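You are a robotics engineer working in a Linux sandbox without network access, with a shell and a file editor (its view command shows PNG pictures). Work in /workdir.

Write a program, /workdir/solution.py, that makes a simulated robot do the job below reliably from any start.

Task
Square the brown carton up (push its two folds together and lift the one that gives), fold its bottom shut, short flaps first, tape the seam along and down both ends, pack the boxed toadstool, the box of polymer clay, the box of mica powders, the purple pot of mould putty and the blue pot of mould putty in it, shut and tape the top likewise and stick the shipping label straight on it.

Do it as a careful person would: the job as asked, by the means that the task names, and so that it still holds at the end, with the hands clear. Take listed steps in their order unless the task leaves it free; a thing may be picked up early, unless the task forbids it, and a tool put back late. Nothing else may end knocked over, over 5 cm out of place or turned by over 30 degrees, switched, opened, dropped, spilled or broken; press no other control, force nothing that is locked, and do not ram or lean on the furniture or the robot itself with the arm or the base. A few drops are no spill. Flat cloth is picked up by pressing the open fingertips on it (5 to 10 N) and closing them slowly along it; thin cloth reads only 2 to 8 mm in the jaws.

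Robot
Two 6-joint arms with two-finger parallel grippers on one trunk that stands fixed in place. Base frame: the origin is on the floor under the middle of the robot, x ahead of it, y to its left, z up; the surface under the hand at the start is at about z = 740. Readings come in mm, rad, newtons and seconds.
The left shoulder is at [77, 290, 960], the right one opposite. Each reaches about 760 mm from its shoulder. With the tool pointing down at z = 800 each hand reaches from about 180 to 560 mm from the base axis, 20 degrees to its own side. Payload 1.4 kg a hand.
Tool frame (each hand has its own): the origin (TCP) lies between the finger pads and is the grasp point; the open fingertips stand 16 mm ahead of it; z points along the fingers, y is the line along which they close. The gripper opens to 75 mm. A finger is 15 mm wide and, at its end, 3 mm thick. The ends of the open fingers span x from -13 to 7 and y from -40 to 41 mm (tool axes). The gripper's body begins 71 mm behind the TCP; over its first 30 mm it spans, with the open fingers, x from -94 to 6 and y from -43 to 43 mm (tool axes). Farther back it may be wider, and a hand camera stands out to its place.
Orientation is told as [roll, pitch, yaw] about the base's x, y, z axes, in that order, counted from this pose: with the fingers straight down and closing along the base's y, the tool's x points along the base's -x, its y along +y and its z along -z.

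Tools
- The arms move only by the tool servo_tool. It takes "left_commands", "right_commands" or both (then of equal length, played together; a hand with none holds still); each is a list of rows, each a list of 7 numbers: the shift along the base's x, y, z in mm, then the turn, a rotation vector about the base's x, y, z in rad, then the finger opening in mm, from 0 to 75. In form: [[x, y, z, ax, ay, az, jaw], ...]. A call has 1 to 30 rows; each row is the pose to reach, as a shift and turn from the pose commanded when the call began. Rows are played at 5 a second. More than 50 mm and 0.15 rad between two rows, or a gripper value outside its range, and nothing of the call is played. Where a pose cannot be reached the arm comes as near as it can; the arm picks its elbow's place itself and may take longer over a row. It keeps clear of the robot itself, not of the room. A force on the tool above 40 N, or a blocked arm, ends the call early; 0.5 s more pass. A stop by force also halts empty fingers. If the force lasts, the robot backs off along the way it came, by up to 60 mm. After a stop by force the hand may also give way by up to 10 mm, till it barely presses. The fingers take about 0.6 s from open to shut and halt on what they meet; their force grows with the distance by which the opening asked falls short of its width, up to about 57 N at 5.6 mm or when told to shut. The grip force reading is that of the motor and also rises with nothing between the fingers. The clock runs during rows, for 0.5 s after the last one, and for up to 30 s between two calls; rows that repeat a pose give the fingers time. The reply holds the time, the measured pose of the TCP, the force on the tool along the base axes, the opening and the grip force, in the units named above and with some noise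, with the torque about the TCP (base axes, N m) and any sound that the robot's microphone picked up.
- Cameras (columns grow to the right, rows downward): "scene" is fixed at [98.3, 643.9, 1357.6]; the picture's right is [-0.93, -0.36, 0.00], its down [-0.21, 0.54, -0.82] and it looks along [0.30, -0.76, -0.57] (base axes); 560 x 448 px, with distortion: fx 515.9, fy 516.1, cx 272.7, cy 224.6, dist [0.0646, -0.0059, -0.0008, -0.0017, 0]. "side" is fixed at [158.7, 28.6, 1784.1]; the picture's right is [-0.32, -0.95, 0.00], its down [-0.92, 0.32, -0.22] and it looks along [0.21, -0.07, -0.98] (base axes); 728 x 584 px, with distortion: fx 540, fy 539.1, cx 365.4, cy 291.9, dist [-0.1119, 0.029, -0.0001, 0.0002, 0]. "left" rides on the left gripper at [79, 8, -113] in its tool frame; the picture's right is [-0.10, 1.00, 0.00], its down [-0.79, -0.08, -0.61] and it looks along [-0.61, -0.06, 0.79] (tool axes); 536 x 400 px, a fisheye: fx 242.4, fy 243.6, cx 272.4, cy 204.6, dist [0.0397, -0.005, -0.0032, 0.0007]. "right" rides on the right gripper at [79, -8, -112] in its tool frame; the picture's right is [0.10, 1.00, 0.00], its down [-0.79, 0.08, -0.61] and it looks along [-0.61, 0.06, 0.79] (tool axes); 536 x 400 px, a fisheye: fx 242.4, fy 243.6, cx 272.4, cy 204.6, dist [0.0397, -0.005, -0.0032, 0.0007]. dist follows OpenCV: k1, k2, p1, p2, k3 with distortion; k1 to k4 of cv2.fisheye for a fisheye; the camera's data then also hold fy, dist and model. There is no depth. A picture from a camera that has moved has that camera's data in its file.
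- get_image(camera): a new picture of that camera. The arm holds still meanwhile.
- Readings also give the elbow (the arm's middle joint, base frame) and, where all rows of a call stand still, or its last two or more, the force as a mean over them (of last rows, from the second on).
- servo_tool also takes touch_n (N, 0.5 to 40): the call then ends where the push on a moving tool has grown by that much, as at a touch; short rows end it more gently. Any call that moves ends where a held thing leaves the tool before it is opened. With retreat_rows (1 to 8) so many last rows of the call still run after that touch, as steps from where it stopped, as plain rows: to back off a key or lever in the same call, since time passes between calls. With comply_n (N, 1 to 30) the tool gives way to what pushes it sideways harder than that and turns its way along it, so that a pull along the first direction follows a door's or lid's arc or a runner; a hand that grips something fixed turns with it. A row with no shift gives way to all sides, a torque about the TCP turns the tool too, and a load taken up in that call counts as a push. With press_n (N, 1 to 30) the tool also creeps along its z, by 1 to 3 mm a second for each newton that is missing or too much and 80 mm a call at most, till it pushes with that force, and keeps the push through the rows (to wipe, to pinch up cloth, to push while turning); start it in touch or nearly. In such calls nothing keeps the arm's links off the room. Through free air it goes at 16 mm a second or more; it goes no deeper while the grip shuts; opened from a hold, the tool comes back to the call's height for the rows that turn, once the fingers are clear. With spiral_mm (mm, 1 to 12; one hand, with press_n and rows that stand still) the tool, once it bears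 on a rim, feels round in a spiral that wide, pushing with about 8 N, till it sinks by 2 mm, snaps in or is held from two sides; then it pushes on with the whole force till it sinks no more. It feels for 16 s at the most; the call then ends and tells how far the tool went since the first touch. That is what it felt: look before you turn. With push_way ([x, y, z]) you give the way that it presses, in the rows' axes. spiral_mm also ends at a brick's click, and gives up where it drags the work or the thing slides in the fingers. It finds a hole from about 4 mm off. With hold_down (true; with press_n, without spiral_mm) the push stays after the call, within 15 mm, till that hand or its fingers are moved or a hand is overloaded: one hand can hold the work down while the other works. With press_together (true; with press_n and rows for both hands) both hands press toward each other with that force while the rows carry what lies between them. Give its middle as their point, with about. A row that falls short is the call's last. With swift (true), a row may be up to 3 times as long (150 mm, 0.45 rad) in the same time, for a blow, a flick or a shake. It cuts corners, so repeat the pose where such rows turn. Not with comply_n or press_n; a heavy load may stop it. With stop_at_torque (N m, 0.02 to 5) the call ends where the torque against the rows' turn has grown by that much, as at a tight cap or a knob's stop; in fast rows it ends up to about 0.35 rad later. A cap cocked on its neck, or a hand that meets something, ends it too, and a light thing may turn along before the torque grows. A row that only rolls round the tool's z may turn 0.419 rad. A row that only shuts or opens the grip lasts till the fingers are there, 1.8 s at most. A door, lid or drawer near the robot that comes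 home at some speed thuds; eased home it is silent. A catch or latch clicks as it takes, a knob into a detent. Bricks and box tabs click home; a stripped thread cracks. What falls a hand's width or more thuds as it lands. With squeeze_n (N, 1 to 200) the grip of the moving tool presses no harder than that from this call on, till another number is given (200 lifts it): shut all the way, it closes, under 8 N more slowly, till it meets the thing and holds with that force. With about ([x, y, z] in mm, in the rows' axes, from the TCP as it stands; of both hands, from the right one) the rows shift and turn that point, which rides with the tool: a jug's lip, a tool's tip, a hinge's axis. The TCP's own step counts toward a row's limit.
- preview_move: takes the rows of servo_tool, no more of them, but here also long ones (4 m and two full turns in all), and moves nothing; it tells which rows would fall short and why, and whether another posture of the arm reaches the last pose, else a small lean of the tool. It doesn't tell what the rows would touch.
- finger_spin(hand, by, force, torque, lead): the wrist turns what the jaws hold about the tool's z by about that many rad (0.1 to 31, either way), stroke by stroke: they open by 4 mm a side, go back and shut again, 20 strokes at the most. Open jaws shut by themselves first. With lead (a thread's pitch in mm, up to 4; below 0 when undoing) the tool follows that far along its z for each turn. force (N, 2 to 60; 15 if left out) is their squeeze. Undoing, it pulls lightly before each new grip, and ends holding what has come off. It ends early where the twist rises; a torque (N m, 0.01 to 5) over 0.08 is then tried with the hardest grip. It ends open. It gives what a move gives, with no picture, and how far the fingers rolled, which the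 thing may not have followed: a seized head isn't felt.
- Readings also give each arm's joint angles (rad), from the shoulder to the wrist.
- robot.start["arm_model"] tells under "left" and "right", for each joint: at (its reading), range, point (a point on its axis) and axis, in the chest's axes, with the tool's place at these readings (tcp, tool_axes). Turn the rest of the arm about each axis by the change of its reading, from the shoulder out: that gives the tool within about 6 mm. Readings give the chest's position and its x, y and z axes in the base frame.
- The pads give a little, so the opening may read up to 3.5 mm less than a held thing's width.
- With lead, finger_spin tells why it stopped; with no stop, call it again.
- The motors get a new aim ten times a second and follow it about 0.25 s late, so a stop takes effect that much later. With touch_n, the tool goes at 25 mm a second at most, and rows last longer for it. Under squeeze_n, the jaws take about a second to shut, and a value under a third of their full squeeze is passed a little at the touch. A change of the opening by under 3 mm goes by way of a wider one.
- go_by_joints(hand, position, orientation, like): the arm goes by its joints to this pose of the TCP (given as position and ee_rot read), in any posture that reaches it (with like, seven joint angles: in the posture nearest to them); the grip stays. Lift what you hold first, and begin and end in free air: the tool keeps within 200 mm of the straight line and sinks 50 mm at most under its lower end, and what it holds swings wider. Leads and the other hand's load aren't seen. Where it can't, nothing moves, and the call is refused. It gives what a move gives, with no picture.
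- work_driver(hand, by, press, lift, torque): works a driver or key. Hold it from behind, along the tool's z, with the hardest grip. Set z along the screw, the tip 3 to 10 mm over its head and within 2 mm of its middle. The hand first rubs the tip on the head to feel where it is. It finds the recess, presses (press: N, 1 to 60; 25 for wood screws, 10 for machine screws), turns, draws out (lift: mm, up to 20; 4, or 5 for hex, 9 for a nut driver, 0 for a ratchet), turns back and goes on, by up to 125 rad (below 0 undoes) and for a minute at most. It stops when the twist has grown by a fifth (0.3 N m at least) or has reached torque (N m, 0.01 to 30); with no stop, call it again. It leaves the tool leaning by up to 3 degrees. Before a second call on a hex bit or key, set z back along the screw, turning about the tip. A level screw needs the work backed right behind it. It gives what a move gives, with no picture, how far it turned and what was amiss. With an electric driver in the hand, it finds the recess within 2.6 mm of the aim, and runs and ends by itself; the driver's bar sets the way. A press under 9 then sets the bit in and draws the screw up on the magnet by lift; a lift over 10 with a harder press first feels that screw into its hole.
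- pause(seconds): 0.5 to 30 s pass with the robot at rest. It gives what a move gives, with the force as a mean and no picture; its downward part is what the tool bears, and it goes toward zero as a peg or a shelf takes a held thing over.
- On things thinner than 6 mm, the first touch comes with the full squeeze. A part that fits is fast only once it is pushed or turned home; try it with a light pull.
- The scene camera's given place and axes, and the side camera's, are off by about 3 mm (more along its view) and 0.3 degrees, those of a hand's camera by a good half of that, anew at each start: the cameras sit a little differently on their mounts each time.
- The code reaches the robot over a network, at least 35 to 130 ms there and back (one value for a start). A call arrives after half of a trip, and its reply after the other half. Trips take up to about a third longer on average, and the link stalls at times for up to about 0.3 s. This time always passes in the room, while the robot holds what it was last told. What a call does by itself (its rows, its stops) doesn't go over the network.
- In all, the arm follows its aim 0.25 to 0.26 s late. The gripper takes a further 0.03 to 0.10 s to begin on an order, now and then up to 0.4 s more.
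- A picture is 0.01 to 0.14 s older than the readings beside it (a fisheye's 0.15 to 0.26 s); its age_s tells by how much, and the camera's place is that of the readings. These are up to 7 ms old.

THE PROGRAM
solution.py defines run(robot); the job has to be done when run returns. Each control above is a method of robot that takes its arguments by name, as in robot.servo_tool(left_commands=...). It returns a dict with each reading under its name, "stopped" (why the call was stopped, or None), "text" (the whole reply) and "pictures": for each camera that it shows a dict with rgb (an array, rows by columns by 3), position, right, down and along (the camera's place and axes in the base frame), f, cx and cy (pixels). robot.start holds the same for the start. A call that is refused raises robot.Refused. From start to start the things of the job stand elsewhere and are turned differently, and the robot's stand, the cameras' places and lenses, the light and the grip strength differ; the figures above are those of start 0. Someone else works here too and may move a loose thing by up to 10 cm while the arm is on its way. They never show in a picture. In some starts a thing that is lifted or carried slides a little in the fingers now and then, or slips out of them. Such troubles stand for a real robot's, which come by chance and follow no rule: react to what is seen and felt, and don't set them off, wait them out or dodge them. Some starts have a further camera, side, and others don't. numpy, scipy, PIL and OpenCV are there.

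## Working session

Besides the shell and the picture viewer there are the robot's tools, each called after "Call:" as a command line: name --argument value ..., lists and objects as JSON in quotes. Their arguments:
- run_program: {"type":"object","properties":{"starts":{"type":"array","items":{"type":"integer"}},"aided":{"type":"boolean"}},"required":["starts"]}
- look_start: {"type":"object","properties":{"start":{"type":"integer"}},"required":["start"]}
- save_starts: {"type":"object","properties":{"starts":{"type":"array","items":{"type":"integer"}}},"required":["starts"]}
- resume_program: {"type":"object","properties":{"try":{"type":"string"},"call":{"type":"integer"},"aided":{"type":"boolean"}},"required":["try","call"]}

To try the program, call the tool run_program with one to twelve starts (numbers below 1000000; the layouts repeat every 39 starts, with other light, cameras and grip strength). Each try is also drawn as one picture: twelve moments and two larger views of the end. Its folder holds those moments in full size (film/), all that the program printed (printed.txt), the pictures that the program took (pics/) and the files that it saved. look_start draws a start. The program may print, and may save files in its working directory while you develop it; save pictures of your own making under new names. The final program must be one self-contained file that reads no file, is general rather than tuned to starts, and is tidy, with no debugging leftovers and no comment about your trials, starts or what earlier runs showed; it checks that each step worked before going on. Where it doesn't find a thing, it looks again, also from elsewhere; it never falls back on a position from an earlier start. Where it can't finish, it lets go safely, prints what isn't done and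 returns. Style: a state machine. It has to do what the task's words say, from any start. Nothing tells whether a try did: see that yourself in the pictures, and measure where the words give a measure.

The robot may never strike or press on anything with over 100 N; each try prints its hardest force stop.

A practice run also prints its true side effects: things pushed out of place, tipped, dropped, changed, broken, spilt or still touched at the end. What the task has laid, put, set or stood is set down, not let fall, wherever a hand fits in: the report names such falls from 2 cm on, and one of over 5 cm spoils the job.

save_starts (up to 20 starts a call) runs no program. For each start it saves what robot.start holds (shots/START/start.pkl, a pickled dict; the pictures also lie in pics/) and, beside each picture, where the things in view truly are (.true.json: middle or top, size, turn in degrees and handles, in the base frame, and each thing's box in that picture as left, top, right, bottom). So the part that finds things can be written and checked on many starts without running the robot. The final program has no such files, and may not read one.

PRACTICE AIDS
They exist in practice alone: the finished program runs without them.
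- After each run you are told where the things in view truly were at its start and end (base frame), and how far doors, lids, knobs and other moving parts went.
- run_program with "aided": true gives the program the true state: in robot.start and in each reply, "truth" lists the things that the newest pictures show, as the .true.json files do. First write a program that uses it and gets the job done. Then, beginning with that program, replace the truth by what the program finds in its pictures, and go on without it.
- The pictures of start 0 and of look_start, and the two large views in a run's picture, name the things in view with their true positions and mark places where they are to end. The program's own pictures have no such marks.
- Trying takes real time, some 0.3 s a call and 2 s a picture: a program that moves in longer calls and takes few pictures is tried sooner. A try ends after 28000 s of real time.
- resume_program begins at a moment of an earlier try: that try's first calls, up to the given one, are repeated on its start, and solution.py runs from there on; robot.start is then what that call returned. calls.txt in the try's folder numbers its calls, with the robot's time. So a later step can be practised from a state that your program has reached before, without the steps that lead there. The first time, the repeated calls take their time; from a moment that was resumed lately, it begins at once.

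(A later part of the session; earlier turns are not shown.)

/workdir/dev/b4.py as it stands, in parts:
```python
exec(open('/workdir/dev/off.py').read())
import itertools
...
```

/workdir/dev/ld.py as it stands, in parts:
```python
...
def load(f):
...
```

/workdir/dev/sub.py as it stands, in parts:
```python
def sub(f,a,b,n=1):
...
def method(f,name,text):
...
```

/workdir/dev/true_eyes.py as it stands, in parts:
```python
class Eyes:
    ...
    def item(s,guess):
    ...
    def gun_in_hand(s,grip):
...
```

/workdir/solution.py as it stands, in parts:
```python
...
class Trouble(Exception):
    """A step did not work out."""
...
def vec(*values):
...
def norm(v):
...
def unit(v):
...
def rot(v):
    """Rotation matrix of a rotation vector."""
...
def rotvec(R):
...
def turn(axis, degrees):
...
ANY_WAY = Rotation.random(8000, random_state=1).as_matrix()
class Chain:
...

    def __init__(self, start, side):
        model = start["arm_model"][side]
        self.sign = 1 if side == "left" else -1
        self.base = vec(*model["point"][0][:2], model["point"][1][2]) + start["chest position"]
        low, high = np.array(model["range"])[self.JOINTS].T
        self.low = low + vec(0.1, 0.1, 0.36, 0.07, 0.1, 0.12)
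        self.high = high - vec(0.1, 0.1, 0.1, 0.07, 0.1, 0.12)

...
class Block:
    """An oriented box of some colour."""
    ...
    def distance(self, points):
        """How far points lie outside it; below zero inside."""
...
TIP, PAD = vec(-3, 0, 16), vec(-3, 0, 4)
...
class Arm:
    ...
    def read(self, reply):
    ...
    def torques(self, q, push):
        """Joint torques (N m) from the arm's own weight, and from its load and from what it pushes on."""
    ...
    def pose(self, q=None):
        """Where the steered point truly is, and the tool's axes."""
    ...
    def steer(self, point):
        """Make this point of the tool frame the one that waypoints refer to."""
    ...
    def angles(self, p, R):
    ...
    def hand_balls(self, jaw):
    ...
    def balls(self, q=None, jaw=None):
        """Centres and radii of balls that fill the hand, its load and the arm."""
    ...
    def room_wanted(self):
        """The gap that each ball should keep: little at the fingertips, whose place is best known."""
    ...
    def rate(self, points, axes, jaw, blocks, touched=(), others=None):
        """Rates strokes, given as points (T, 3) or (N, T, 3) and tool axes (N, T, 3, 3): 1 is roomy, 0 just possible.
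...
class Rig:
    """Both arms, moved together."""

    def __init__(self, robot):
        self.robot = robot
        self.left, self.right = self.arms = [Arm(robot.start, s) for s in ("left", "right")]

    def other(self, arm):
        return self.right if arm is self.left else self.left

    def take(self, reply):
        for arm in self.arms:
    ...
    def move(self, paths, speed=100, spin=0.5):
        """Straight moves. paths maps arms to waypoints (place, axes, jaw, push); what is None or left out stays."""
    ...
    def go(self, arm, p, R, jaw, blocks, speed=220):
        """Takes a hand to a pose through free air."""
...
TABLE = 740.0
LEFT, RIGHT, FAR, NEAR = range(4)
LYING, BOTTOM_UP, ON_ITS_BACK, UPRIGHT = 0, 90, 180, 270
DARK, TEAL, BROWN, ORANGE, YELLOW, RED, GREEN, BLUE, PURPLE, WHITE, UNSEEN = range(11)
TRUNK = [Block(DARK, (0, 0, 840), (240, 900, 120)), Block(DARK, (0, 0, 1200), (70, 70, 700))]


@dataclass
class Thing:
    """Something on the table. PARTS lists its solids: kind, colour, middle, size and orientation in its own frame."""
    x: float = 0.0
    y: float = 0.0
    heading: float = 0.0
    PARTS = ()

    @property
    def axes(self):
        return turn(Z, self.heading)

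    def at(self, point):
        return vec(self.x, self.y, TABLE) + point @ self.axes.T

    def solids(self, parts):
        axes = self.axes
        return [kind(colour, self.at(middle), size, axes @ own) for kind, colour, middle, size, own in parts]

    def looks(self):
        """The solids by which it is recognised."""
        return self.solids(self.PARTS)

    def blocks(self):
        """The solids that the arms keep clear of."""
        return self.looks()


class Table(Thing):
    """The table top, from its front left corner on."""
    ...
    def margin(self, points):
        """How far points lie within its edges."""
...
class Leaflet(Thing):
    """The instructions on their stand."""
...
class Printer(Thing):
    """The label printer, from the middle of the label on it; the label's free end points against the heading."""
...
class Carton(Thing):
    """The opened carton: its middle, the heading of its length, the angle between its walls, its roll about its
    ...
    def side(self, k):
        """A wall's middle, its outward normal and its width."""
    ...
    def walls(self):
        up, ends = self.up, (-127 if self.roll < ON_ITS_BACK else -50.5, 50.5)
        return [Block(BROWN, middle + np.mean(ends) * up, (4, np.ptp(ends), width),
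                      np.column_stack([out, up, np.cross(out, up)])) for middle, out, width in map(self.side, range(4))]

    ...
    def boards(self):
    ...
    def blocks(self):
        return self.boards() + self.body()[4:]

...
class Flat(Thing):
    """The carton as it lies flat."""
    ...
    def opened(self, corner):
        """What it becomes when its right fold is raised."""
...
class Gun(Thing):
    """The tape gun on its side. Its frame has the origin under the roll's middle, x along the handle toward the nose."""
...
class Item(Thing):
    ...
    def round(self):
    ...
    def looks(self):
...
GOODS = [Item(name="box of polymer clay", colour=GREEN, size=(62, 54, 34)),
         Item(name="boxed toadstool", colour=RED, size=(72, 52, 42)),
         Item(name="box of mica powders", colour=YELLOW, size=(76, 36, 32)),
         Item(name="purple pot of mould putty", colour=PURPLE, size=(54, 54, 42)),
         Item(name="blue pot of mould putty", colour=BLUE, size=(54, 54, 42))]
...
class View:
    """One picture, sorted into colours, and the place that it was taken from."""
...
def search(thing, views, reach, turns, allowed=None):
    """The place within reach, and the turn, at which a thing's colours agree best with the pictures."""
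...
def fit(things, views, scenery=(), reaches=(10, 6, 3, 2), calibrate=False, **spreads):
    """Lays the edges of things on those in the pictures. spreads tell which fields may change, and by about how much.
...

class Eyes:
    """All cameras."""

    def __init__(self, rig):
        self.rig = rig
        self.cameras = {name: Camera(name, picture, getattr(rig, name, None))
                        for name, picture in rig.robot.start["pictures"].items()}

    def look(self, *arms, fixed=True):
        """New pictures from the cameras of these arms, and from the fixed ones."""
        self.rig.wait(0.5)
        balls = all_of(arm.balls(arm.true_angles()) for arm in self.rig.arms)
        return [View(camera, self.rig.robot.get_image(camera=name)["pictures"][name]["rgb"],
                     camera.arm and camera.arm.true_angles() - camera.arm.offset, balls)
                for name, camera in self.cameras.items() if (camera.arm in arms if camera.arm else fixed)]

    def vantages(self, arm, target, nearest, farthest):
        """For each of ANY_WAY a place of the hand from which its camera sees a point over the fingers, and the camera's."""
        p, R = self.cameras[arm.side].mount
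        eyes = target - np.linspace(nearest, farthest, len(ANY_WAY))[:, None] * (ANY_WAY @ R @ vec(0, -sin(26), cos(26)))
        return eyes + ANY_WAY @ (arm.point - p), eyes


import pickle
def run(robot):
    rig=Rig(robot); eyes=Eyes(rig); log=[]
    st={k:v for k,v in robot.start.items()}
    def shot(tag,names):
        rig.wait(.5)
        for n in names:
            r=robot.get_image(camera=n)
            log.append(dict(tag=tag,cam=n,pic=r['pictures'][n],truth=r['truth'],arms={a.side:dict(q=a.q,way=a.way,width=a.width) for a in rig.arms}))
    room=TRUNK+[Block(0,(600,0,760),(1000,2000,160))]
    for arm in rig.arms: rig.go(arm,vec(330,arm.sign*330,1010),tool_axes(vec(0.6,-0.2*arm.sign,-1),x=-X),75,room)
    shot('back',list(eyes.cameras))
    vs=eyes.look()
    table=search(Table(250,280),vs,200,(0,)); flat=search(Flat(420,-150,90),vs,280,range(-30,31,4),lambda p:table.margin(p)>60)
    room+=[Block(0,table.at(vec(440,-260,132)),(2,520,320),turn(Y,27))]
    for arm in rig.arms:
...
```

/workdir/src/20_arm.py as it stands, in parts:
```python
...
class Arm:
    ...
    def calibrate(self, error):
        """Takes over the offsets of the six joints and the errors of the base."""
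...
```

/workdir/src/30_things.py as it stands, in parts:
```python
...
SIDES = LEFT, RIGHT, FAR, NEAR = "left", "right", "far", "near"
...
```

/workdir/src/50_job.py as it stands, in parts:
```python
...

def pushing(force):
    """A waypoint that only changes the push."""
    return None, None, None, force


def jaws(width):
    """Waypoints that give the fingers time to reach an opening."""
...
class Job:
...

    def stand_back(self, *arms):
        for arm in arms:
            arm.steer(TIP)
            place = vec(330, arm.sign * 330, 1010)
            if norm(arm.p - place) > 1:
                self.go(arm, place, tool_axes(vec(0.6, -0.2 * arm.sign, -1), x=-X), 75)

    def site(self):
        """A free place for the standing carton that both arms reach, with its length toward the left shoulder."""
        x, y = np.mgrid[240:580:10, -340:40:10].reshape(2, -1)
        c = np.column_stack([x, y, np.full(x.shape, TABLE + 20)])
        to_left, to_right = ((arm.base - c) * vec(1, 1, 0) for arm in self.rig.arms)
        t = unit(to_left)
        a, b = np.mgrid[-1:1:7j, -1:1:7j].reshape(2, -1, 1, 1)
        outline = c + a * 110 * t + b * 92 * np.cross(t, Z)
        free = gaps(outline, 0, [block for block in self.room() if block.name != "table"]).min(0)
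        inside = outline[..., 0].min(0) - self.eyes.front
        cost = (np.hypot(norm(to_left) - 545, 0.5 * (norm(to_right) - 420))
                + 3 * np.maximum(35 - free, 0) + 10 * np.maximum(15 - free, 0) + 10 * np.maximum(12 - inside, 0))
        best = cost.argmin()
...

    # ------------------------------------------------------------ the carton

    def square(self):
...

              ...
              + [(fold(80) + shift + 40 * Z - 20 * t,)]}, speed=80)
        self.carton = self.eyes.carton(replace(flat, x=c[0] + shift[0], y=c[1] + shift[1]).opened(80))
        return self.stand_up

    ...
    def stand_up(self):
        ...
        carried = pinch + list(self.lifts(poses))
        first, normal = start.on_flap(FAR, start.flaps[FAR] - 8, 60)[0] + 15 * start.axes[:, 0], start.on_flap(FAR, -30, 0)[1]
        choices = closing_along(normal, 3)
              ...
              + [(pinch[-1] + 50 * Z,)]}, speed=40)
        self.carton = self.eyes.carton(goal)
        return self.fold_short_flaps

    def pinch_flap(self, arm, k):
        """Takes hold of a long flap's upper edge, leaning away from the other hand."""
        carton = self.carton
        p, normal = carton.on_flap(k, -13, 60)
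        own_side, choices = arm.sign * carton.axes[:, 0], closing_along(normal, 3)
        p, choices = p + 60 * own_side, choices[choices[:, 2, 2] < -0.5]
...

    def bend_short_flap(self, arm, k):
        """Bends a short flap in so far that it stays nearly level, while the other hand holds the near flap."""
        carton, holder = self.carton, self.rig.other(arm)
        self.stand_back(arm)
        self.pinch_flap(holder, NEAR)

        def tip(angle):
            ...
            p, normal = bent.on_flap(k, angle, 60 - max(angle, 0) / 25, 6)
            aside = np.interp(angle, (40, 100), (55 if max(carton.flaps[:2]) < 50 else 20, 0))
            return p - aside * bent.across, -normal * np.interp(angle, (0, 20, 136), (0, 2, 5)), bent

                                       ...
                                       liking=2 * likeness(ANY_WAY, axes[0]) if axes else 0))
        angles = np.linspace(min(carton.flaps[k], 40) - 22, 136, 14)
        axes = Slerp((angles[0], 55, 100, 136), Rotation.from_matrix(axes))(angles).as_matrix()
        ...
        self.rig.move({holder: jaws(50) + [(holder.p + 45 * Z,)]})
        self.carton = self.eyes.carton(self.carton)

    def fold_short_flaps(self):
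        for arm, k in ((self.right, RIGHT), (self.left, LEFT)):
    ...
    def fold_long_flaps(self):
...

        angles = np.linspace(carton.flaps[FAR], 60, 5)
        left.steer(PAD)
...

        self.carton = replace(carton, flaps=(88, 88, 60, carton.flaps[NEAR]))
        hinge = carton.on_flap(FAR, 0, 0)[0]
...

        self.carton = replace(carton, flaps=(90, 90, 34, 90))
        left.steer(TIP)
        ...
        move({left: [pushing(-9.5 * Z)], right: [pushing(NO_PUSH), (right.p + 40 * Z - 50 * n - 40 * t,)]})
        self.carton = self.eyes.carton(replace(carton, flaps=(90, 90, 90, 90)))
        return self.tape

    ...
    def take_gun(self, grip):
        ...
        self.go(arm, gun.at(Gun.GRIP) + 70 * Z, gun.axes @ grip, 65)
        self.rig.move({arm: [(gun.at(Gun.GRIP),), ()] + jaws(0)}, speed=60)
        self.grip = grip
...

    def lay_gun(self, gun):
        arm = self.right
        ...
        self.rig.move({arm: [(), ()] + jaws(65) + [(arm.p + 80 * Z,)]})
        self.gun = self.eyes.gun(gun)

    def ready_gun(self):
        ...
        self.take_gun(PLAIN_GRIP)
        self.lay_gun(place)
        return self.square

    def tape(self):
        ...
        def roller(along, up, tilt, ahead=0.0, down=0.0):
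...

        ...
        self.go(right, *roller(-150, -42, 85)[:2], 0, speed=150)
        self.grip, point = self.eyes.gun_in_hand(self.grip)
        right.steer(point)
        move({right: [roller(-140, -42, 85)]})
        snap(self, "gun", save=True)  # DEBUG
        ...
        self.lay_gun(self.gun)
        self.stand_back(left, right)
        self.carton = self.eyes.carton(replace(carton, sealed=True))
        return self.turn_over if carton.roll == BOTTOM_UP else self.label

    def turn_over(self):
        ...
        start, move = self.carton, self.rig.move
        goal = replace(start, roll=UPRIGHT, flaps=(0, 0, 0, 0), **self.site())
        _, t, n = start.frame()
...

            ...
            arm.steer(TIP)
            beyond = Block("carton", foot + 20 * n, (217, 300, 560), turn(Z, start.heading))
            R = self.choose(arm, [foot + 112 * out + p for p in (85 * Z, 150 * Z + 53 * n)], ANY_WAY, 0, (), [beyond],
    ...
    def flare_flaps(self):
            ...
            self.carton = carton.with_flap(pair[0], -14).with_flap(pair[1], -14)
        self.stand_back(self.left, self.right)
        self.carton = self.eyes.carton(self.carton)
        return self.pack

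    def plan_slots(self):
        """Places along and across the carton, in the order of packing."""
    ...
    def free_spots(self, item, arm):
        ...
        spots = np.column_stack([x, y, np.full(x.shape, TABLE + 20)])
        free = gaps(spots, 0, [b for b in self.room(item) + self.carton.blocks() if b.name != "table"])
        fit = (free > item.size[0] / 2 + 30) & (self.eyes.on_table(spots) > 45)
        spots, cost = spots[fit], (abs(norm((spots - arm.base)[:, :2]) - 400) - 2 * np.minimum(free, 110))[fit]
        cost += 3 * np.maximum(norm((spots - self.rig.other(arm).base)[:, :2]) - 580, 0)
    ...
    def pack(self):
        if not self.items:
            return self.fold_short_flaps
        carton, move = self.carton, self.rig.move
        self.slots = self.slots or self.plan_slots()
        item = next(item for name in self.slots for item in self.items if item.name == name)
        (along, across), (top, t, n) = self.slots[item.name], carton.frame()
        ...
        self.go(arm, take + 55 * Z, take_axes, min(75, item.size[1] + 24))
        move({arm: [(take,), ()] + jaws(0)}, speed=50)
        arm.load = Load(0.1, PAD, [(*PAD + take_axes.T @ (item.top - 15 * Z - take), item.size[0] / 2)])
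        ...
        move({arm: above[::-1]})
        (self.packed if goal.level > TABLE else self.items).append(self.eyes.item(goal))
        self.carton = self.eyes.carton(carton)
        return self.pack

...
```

```bash
cd /workdir; cat > /tmp/e.py <<'EOF'
import sys; sys.path.insert(0,'/workdir/dev')
from sub import *
method('50','__init__','''
    def __init__(self, robot):
        self.rig = Rig(robot)
        self.left, self.right = self.rig.arms
        self.eyes = Eyes(self.rig)
        self.table = self.leaflet = self.printer = self.carton = self.gun = self.gun_home = self.grip = None
        self.items, self.packed, self.slots = [], [], None
''')
method('50','room','''
    def things(self, but=None):
        """What stands on the table besides the carton."""
        return [thing for thing in (self.leaflet, self.printer, self.grip is None and self.gun, *self.items)
                if thing and thing is not but]

    def around(self, but=None):
        return [block for thing in self.things(but) for block in thing.blocks()]

    def room(self, but=None):
        """What the arms keep clear of, the carton excepted."""
        return TRUNK + (self.table.blocks() if self.slots else UNEXPLORED) + self.around(but)
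''')
method('50','stand_back','''
    def vantages(self, arm, target, nearest, farthest):
        """Poses of a hand that have room and show a point from above, and the camera's place for each."""
        arm.steer(TIP)
        points, eyes = self.eyes.vantages(arm, target, nearest, farthest)
        able = np.flatnonzero(unit(eyes - target)[:, 2] > 0.55)
        blocks = self.room() + (self.carton.blocks() if self.carton else [])
        able = able[arm.rate(points[able, None], ANY_WAY[able, None], 75, blocks, (), self.rig.other(arm).balls()) > 0.8]
        if not len(able):
            raise Trouble(f"the {arm.side} camera finds no place to look from")
        return points[able], ANY_WAY[able], eyes[able]

    def stand_back(self, *arms, target=None, swing=0):
        """Takes hands out of the way, to where their cameras see the carton or another point."""
        target = np.round((self.carton.middle if target is None else target) / 60) * 60
        for arm in sorted(arms, key=lambda arm: -arm.sign * arm.p[1]):
            points, axes, eyes = self.vantages(arm, target, 390, 450)
            cost = norm(eyes - target - turn(Z, -arm.sign * swing) @ vec(-40, 300 * arm.sign, 290))
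            best = (cost + 60 * norm(arm.angles(points, axes)[:, 4:] - (math.pi / 2, 0))).argmin()
            if norm(arm.p - points[best]) > 1:
                self.go(arm, points[best], axes[best], 75)
''')
sub('50','[block for block in self.room() if block.name != "table"]','self.around()',2)
sub('50','[b for b in self.room(item) + self.carton.blocks() if b.name != "table"]','self.around(item) + self.carton.blocks()')
sub('50','outline[..., 0].min(0) - self.eyes.front','self.table.margin(outline).min(0)')
sub('50','''        fit = (free > item.size[0] / 2 + 30) & (self.eyes.on_table(spots) > 45)
        spots, cost = spots[fit], (abs(norm((spots - arm.base)[:, :2]) - 400) - 2 * np.minimum(free, 110))[fit]''','''        good = (free > item.size[0] / 2 + 30) & (self.table.margin(spots) > 45)
        spots, cost = spots[good], (abs(norm((spots - arm.base)[:, :2]) - 400) - 2 * np.minimum(free, 110))[good]''')
sub('50','''    # ------------------------------------------------------------ the carton
''','''    # ------------------------------------------------------------ looking

    def survey(self):
        """Finds everything, and learns from pictures in many postures where the hands truly are."""
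        arms = self.rig.arms
        self.stand_back(*arms, target=vec(420, -60, TABLE + 160))
        views = self.eyes.look(*arms)
        table = search(Table(250, 280), views, 200, (0,))
        flat = search(Flat(420, -150, 90), views, 280, range(-30, 31, 4), lambda p: table.margin(p) > 60)
        self.leaflet = Leaflet(*table.at(vec(470, -260, 0))[:2], level=TABLE + 30)
        for arm in arms:
            home = arm.p, arm.R
            postures = arm.angles(*self.vantages(arm, flat.at(arm.sign * 110 * X), 240, 400)[:2])
            for q in tour(arm.aim, postures, 8):
                self.go(arm, *arm.pose(q), 75, speed=300)
                views += self.eyes.look(arm, fixed=False)
            self.go(arm, *home, 75, speed=300)
        (table, flat), support = fit([table, flat], views, reaches=(30, 20, 12, 6, 3, 2), calibrate=True)

        def on_table(points):
            return table.margin(points) > 10

        things = [search(thing, views, reach, turns, on_table) for thing, reach, turns in (
            (Leaflet(*table.at(vec(505, -260, 0))[:2]), 70, (0,)), (Printer(600, -350), 280, range(-60, 61, 6)),
            (Gun(420, -400), 280, range(-60, 61, 6)),
            *[(replace(item, x=480, y=100), 300, (0,) if item.round else range(0, 180, 10)) for item in GOODS])]
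        things = fit(things, views, [table, flat])[0]
        things = fit([table, flat, *things], views, reaches=(3, 2), calibrate=True)[0]
        for arm in arms:
            arm.calibrate(self.eyes.cameras[arm.side].error[6:])
        self.table, self.carton, self.leaflet, self.printer, self.gun, *self.items = things
        self.gun_home, self.slots = self.gun, self.plan_slots()
        surveyed(self, views, support)  # DEBUG
        return self.ready_gun

    def see(self, thing, *arms):
        """Where a thing is in new pictures, if they show it about where it is expected."""
        scenery = [other for other in (self.table, self.carton, *self.things(), *self.packed) if other.name != thing.name]
        return locate(thing, self.eyes.look(*arms), scenery)

    def find(self, thing):
        self.stand_back(*self.rig.arms, target=thing.middle)
        found = self.see(thing, *self.rig.arms)
        if not found:
            raise Trouble(f"the {thing.name} is not to be seen")
        return found

    def confirm(self, thing, *arms):
        """A last look at a thing before a hand touches it."""
        found = self.see(thing, *arms)
        if not found or norm(found.origin - thing.origin) > 12:
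            raise Trouble(f"the {thing.name} has moved")
        return found

    def inspect(self):
        """Looks at the carton, and tells from its condition what comes next."""
        carton = self.carton = self.find(self.carton)
        if isinstance(carton, Flat):
            return self.square
        if carton.roll in (LYING, ON_ITS_BACK):
            return self.stand_up
        if min(carton.far, carton.near) > 80:
            return self.turn_over if carton.roll == BOTTOM_UP else self.label
        if carton.roll == UPRIGHT and self.items:
            return self.pack if self.packed or max(getattr(carton, k) for k in SIDES) < -4 else self.flare_flaps
        return self.fold_short_flap if min(carton.left, carton.right) < 66 else self.fold_long_flaps

    # ------------------------------------------------------------ the carton
''')
sub('50','''def pushing(force):''','''def tour(start, postures, count):
    """So many postures that differ most from each other, in an order that makes a short way."""
    chosen = [start]
    for _ in range(count):
        chosen.append(postures[norm((postures[:, None] - chosen) / (postures.std(0) + 1e-6)).min(1).argmax()])
    q = chosen.pop(0)
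    while chosen:
        q = chosen.pop(norm(chosen - q).argmin())
        yield q


def pushing(force):''')
sub('50','''        self.carton = self.eyes.carton(replace(flat, x=c[0] + shift[0], y=c[1] + shift[1]).opened(80))
        return self.stand_up''','''        self.carton = replace(flat, x=c[0] + shift[0], y=c[1] + shift[1]).opened(80)
        return self.inspect''')
sub('50','start.flaps[FAR]','start.far')
sub('50','''        self.carton = self.eyes.carton(goal)
        return self.fold_short_flaps''','''        self.carton = goal
        return self.inspect''')
sub('50','''    def bend_short_flap(self, arm, k):''','''    def fold_short_flap(self):''')
sub('50','''        carton, holder = self.carton, self.rig.other(arm)
''','''        carton = self.carton
        arm, holder, k = (self.right, self.left, RIGHT) if carton.right < 66 else (self.left, self.right, LEFT)
''')
sub('50','max(carton.flaps[:2])','max(carton.left, carton.right)')
sub('50','.boards()','.looks()',0)
sub('50','carton.flaps[k]','getattr(carton, k)',0)
sub('50','''        self.carton = self.eyes.carton(self.carton)

    def fold_short_flaps''','''        return self.inspect

    def fold_short_flaps''')
method('50','fold_short_flaps','')
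sub('50','carton.flaps[FAR]','carton.far')
sub('50','flaps=(88, 88, 60, carton.flaps[NEAR])','left=88, right=88, far=60')
sub('50','flaps=(90, 90, 34, 90)','left=90, right=90, far=34, near=90')
sub('50','self.eyes.carton(replace(carton, flaps=(90, 90, 90, 90)))','replace(carton, left=90, right=90, far=90, near=90)\n        self.stand_back(right)\n        self.carton = self.confirm(self.carton, right)')
sub('50','self.gun = self.eyes.gun(gun)','self.gun = self.see(gun, arm) or self.find(gun)')
sub('50','''        self.rig.move({arm: [(gun.at(Gun.GRIP),), ()] + jaws(0)}, speed=60)''','''        gun = self.gun = self.confirm(gun, arm)
        self.rig.move({arm: [(gun.at(Gun.GRIP), gun.axes @ grip), ()] + jaws(0)}, speed=60)''')
sub('50','''        self.grip, point = self.eyes.gun_in_hand(self.grip)
        right.steer(point)
''','''        self.see_gun_in_hand()
''')
sub('50','''    def lay_gun(self, gun):''','''    def see_gun_in_hand(self):
        """Measures how the gun has settled in the fingers, and steers its roller."""
        arm = self.right
        p, R = arm.pose()
        axes = R @ self.grip.T
        x, y, level = p - axes @ Gun.ROLLER
        gun = locate(Gun(x, y, 0, level, posture=axes), self.eyes.look(arm), level=5, pitch=5, roll=5, x=5, y=5, heading=5)
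        if not gun:
            raise Trouble("the tape gun has slipped")
        p, R = arm.pose()
        print("  gun in hand", gun.at(Gun.ROLLER) - p, np.degrees(rotvec(axes.T @ gun.axes)))  # DEBUG
        self.grip = gun.axes.T @ R
        arm.steer(arm.point + (gun.at(Gun.ROLLER) - p) @ R)

    def lay_gun(self, gun):''')
sub('50','''        self.stand_back(left, right)
        self.carton = self.eyes.carton(replace(carton, sealed=True))
        return self.turn_over if carton.roll == BOTTOM_UP else self.label''','''        return self.inspect''')
sub('50','''        self.lay_gun(place)
        return self.square''','''        self.lay_gun(place)
        return self.inspect''')
sub('50','replace(start, roll=UPRIGHT, flaps=(0, 0, 0, 0), **self.site())','Carton(roll=UPRIGHT, corner=start.corner, **self.site())')
sub('50','Block("carton",','Block(BROWN,')
sub('50','''        self.carton = self.eyes.carton(goal)
        return self.flare_flaps''','''        self.carton = goal
        return self.inspect''')
sub('50','''        self.stand_back(self.left, self.right)
        self.carton = self.eyes.carton(self.carton)
        return self.pack''','''        self.carton = self.find(self.carton)
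        return self.pack''')
sub('50','''        if not self.items:
            return self.fold_short_flaps
''','')
sub('50','''        self.slots = self.slots or self.plan_slots()
''','')
sub('50','''        move({arm: [(take,), ()] + jaws(0)}, speed=50)''','''        take = take + self.confirm(item, arm).top - item.top
        move({arm: [(take,), ()] + jaws(0)}, speed=50)''')
sub('50','''.append(self.eyes.item(goal))
        self.carton = self.eyes.carton(carton)
        return self.pack''','''.append(self.see(goal, arm) or goal)
        return self.inspect''')
sub('30','''    def at(self, point):''','''    middle = origin

    def at(self, point):''')
sub('30','''    PARTS = ()
''','''    PARTS = ()
    name = ""
''')
sub('30','''Block(DARK, (0, 0, 1200), (70, 70, 700))]
''','''Block(DARK, (0, 0, 1200), (70, 70, 700))]
UNEXPLORED = [Block(DARK, (600, 0, TABLE), (1000, 2000, 200))]
''')
sub('40','''class Eyes:''','''def locate(thing, views, scenery=(), **spreads):
    """The thing as the pictures show it, if they show it about where it is expected."""
    (thing,), support = fit([thing], views, scenery, **spreads)
    found, due = support.sum(0)
    SUPPORT[:] = found, due  # DEBUG
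    return thing if found > max(12, 0.45 * due) else None


class Eyes:''')
EOF
python3 /tmp/e.py
cat > dev/debug.py <<'EOF'
import pickle, time, sys, base64, zlib, io
np.set_printoptions(precision=1,suppress=True,linewidth=200)
TRUTH={}; HEARD=[]; JOB=[None]; COUNT=[0]; DRY=False; CAMS=('scene',); SUPPORT=[0,0]; HYBRID=False; FRESH={}; LINES=[]
_print=print
def print(*a):
    if DRY: return _print(*a)
    with open('log.txt','a') as f: _print(*a,file=f)
def note(rig,reply,rows):
    if max(r[2] for r in rows)>.9: HEARD.append('strain %.2f'%max(r[2] for r in rows)); DRY and print(HEARD.pop(),sys._getframe(3).f_code.co_name,sys._getframe(3).f_lineno)
    HEARD.extend(l[7:] if l.startswith('heard') else l[:90] for l in reply['text'].split('\n') if l.startswith(('heard','right hand','left hand','stopped')))
def rated(arm,score,R):
    if score<.3: print('  tight',sys._getframe(2).f_code.co_name,sys._getframe(2).f_lineno,arm.side,'%.2f'%score)
def upd(r):
    seen={}
    for t in r.get('truth',[]):
        n=t['name'].replace('brown carton ','')
        if n in seen and 'pot' in n: n+='2'
        seen[n]=t
    for n in ('right wall','back wall'):
        if n in seen and 'left wall' not in seen: seen['left wall']={'now':seen[n]['now'] if n[0]=='r' else 180-seen[n]['now']}
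    TRUTH.update(seen); FRESH.update(seen); return seen
def gauge(t):
    a,b=TRUTH.get('gauge',{'g':(t,t)})['g']; p=b.at((t.origin-a.origin)@a.axes)
    return replace(t,x=p[0],y=p[1],heading=t.heading+b.heading-a.heading)
def truly(guess,T=FRESH):
    if DRY: return guess
    if isinstance(guess,Gun) and 'red tape gun' in T and guess.level==TABLE:
        g=T['red tape gun']; p=vec(*g['centre'])+turn(Z,g['yaw'])@vec(37,9,0); return gauge(Gun(p[0],p[1],g['yaw']))
    if isinstance(guess,Printer) and 'shipping label' in T:
        l=T['shipping label']; return gauge(Printer(*l['centre'][:2],l['yaw']+90))
    if isinstance(guess,Flat) and 'brown carton' in T:
        c=T['brown carton']; m=vec(*c['centre'])-turn(Z,c['yaw']+180)@X*75; return gauge(Flat(m[0],m[1],(c['yaw']+180)%360))
    if isinstance(guess,Carton) and 'brown carton' in TRUTH:
        T=TRUTH; c=T['brown carton']; k=replace(guess,x=0,y=0,heading=(c['yaw']+180)%360,corner=T['left wall']['now'])
        if abs(c['tilt']-min(k.roll,360-k.roll))>10: return None
        m=vec(*c['centre'])+76.5*k.across*(-1 if k.roll>=180 else 1)
        end=' top flap' if k.roll>=180 else ' bottom flap'; names=('left','right')+(('front','back') if k.roll>=180 else ('back','front'))
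        return gauge(replace(k,x=m[0],y=m[1],**{s:T.get(n+end,{'now':0})['now'] for s,n in zip(SIDES,names)}))
    if isinstance(guess,Item):
        c=[gauge(replace(guess,x=t['centre'][0],y=t['centre'][1],heading=guess.heading if guess.round else t['yaw'],level=t['centre'][2]-t['size'][2]/2)) for n,t in T.items() if 'size' in t and n.rstrip('2') in guess.name]
        return min(c,key=lambda t:norm(t.origin-guess.origin)) if c else None
def delta(a,b):
    if not(a and b): return '-'
    v=[a.x-b.x,a.y-b.y,(a.heading-b.heading+90)%180-90]+([getattr(a,k)-getattr(b,k) for k in('corner',*SIDES)] if isinstance(a,Carton) and isinstance(b,Carton) else [a.level-b.level])
    return '('+','.join('%d'%round(x) for x in v)+')'
def show(k):
    return '%s%d(%d,%d,%d)c%d[%d,%d,%d,%d]'%('r',*np.round([k.roll,k.x,k.y,k.heading,k.corner,k.left,k.right,k.far,k.near])) if isinstance(k,Carton) else '(%d,%d,%d)'%(k.x,k.y,k.heading) if k else '-'
def heard():
    s='+'.join(HEARD).replace(', ',''); HEARD.clear(); return s
def surveyed(job,views,support):
    TRUTH.pop('gauge',0); t=truly(job.carton,TRUTH)
    if t: TRUTH['gauge']={'g':(t,job.carton)}
    print('survey',show(job.carton),delta(job.carton,t),'%.2f'%(support[:,0]/support[:,1].clip(1)).min(),*[delta(k,truly(k,TRUTH)) for k in job.things()[1:]],heard())
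_View=View.__init__
def _init(s,camera,rgb,q,balls): _View(s,camera,rgb,q,balls); s.raw=(camera,rgb,q,balls)
View.__init__=_init
_look=Eyes.look
def look(s,*a,**k): FRESH.clear(); return [] if DRY else _look(s,*a,**k)
Eyes.look=look
_locate=locate
def locate(thing,views,scenery=(),**k):
    if DRY: return thing
    t=truly(thing); t0=time.time()
    got=t if HYBRID and isinstance(thing,Carton) else _locate(thing,views,scenery,**k)
    open(f'v{COUNT[0]:03d}.pkl','wb').write(pack_state(dict(guess=thing,truth=t,got=got,k=k,scenery=scenery,views=[v.raw for v in views]),1))
    f=sys._getframe(1)
    while f.f_code.co_name in('see','<genexpr>','<listcomp>'): f=f.f_back
    print(COUNT[0],f.f_code.co_name,thing.name.split()[-1 if 'pot' not in thing.name else 0],show(t or got),'guess',delta(thing,t or got),'err',delta(got,t) if got else 'NONE','%d/%d'%tuple(SUPPORT),heard()); COUNT[0]+=1
    return got
def snap(job,tag,cams=None,save=False):
    if DRY: return {}
    FRESH.clear()
    for c in cams or CAMS:
        r=job.rig.robot.get_image(camera=c)
        cv2.imwrite(f's{COUNT[0]:03d}_{tag}_{c}.png',r['pictures'][c]['rgb'][...,::-1])
    seen=FRESH; c=seen.get('brown carton')
    print(COUNT[0],tag,' '.join('%s=%.0f'%(''.join(w[0] for w in n.split()[:2]),t['now']) for n,t in sorted(seen.items()) if abs(t.get('now',0))>2.5 and n not in('back wall','right wall')), ('(%d,%d,%d|%d,%d)'%(*c['centre'],c['yaw']+180,c['tilt'])) if c else '', *['%s(%d,%d,%d)w%.0f'%(a.side[0],*np.round(a.pose()[0]-a.p),a.width) for a in job.rig.arms],heard())
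    COUNT[0]+=1
    return seen
class Counted:
    def __init__(s,robot,n,first):
        s._r=robot; s.n=n; s.start={**first,**robot.start}; s.Refused=robot.Refused; s.time=0
    def __getattr__(s,k):
        f=getattr(s._r,k)
        def g(*a,**kw):
            s.n+=1; r=f(*a,**kw); s.time=r.get('time',s.time)
            if k=='get_image': upd(r)
            return r
        return g
def pack_state(o,level=6):
    class P(pickle.Pickler):
        def persistent_id(s,x):
            if isinstance(x,Counted): return 'robot'
            if isinstance(x,type) and x.__module__==Job.__module__: return x.__name__
    b=io.BytesIO(); P(b).dump(o); return zlib.compress(b.getvalue(),level)
def unpack_state(data,robot=None):
    class U(pickle.Unpickler):
        def persistent_load(s,k): return robot if k=='robot' else globals()[k]
    return U(io.BytesIO(zlib.decompress(data))).load()
def checkpoint(job,name):
    n=job.rig.robot.n; print('CK',n,name,'t=%d'%job.rig.robot.time)
    if not DRY: open(f'ck_{n}.pkl','wb').write(pack_state((job,name,n,TRUTH,COUNT[0])))
def begin(robot):
    robot=Counted(robot,0,{})
    if 'STATE' in globals():
        job,name,robot.n,T,COUNT[0]=unpack_state(base64.b64decode(STATE),robot); TRUTH.update(T)
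    else:
        upd(robot.start); job=Job(robot); name='survey'
    JOB[0]=job
    return job,name
def run(robot):
    job,name=begin(robot); state=getattr(job,globals().get('FIRST') or name); visits=Counter()
    while state and state.__name__!=globals().get('LAST'):
        visits[state.__name__]+=1
        if visits[state.__name__]>{'inspect':99,'pack':14,'fold_short_flap':7}.get(state.__name__,2): print('TOO OFTEN'); return
        try: state=state()
        except Trouble as e:
            import traceback; print('TROUBLE',e,[(f.name,f.lineno) for f in traceback.extract_tb(e.__traceback__)[1:]],heard()); return
        if state!=job.inspect: checkpoint(job,state.__name__ if state else None)
def limits(arm,p,R,jaw,blocks,rise=(0,)):
    out=[]
    for h in rise:
        c,r=arm.balls(arm.angles(p+h*Z,R),jaw); w=arm.room_wanted(); hb=arm.hand_balls(jaw)
        for j,b in enumerate(blocks):
            g=b.distance(c)-r; i=(g/w).argmin(); out.append((round(g[i]/w[i],2),round(g[i],1),h,b.colour,j,hb[i].round().tolist() if i<len(hb) else i-len(hb)))
    print('   limits',*[str(o).replace('np.float64','') for o in sorted(out,key=lambda o:o[0])[:3]])
EOF
cat > mk.sh <<'EOF'
#!/bin/bash
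# mk.sh [checkpoint.pkl]; env X=extra file, FIRST, LAST, N, CAMS, HYB=1, D=checkpoint for the dry run only
cd /workdir; cat src/*.py dev/debug.py $X > solution.py
echo "FIRST='$FIRST'; LAST='$LAST'; HYBRID=bool('$HYB')" >> solution.py
if [ -n "$CAMS" ]; then echo "CAMS='$CAMS'.split()" >> solution.py; fi
if [ -n "$1" ]; then echo "STATE='$(base64 -w0 $1)'" >> solution.py; fi
if [ -n "$1$D" ]; then python3 dev/dry.py ${D:-$1} 2>&1 | tail -${N:-3}; else python3 -c "import solution" && echo built; fi
EOF
cat > dev/dry.py <<'EOF'
import os; os.environ['OMP_NUM_THREADS']=os.environ['OPENBLAS_NUM_THREADS']='1'
import sys,pickle,numpy as np,time,base64
sys.path.insert(0,'/workdir'); import solution as S
class Fake:
    class Refused(Exception): pass
    def __init__(s):
        s.start=pickle.load(open(f'/workdir/shots/1/start.pkl','rb')); s.r=dict(s.start); s.r['text']='time'
        s.ch={}; s.cmd={}; s.q={}
        for d in S.unpack_state(base64.b64decode(S.STATE),None)[0].rig.arms: s.ch[d.side]=d.nominal; s.cmd[d.side]=d.sent; s.r[d.side+"_joint angles"]=np.insert(d.q,2,0)
    def servo_tool(s,**k):
        for a in s.ch:
            if a+'_commands' in k:
                p,R=s.cmd[a]; arm=getattr(S.JOB[0],a)
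                for row in k[a+'_commands']:
                    s.cmd[a]=(p+row[:3],S.rot(row[3:6])@R)
                s.q[a]=arm.aim-arm.offset-arm.FLEX*sum(arm.torques(arm.aim,arm.push))
                s.r[a+'_joint angles']=np.insert(s.q[a],2,0); s.r[a+'_grip_width']=row[6]; s.r[a+'_position']=s.cmd[a][0]
                s.r[a+'_ee_rot']=S.Rotation.from_matrix(s.cmd[a][1]@S.DOWN).as_euler('xyz'); n=len(k[a+'_commands'])
        s.r['time']+=n/5+.5
        return dict(s.r)
    def pause(s,seconds): s.r['time']+=seconds; return dict(s.r)
    def get_image(s,camera): return dict(s.r)
    def preview_move(s,**k): return dict(s.r)
    def go_by_joints(s,**k): return dict(s.r)
files=[os.path.abspath(f) for f in sys.argv[1:]]; os.makedirs('/tmp/dry',exist_ok=True); os.chdir('/tmp/dry'); S.DRY=True
for ck in files:
    print('==',ck[14:]); S.STATE=base64.b64encode(open(ck,'rb').read()); f=Fake()
    t=time.time(); S.run(f); print('time %d cpu %d'%(f.r['time'],time.time()-t))
EOF
LAST=square HYB=1 ./mk.sh; cat > /tmp/t2.py <<'EOF'
import sys; sys.path.insert(0,'/workdir'); import os; os.chdir('/tmp/dry')
import solution as S,pickle,time
from solution import *
exec(open('/workdir/dev/dry.py').read().split('files=')[0].split("import solution as S")[1])
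f=Fake.__new__(Fake); f.start=pickle.load(open('/workdir/shots/1/start.pkl','rb')); f.r=dict(f.start); f.r['text']='t'
job=Job(f); S.JOB[0]=job; f.ch={a.side:a.nominal for a in job.rig.arms}; f.cmd={a.side:a.sent for a in job.rig.arms}; f.q={}
t=time.time(); job.survey(); S._print(time.time()-t,f.r['time'])
EOF
python3 /tmp/t2.py
```

```text
built
10.071500778198242 94.5
```

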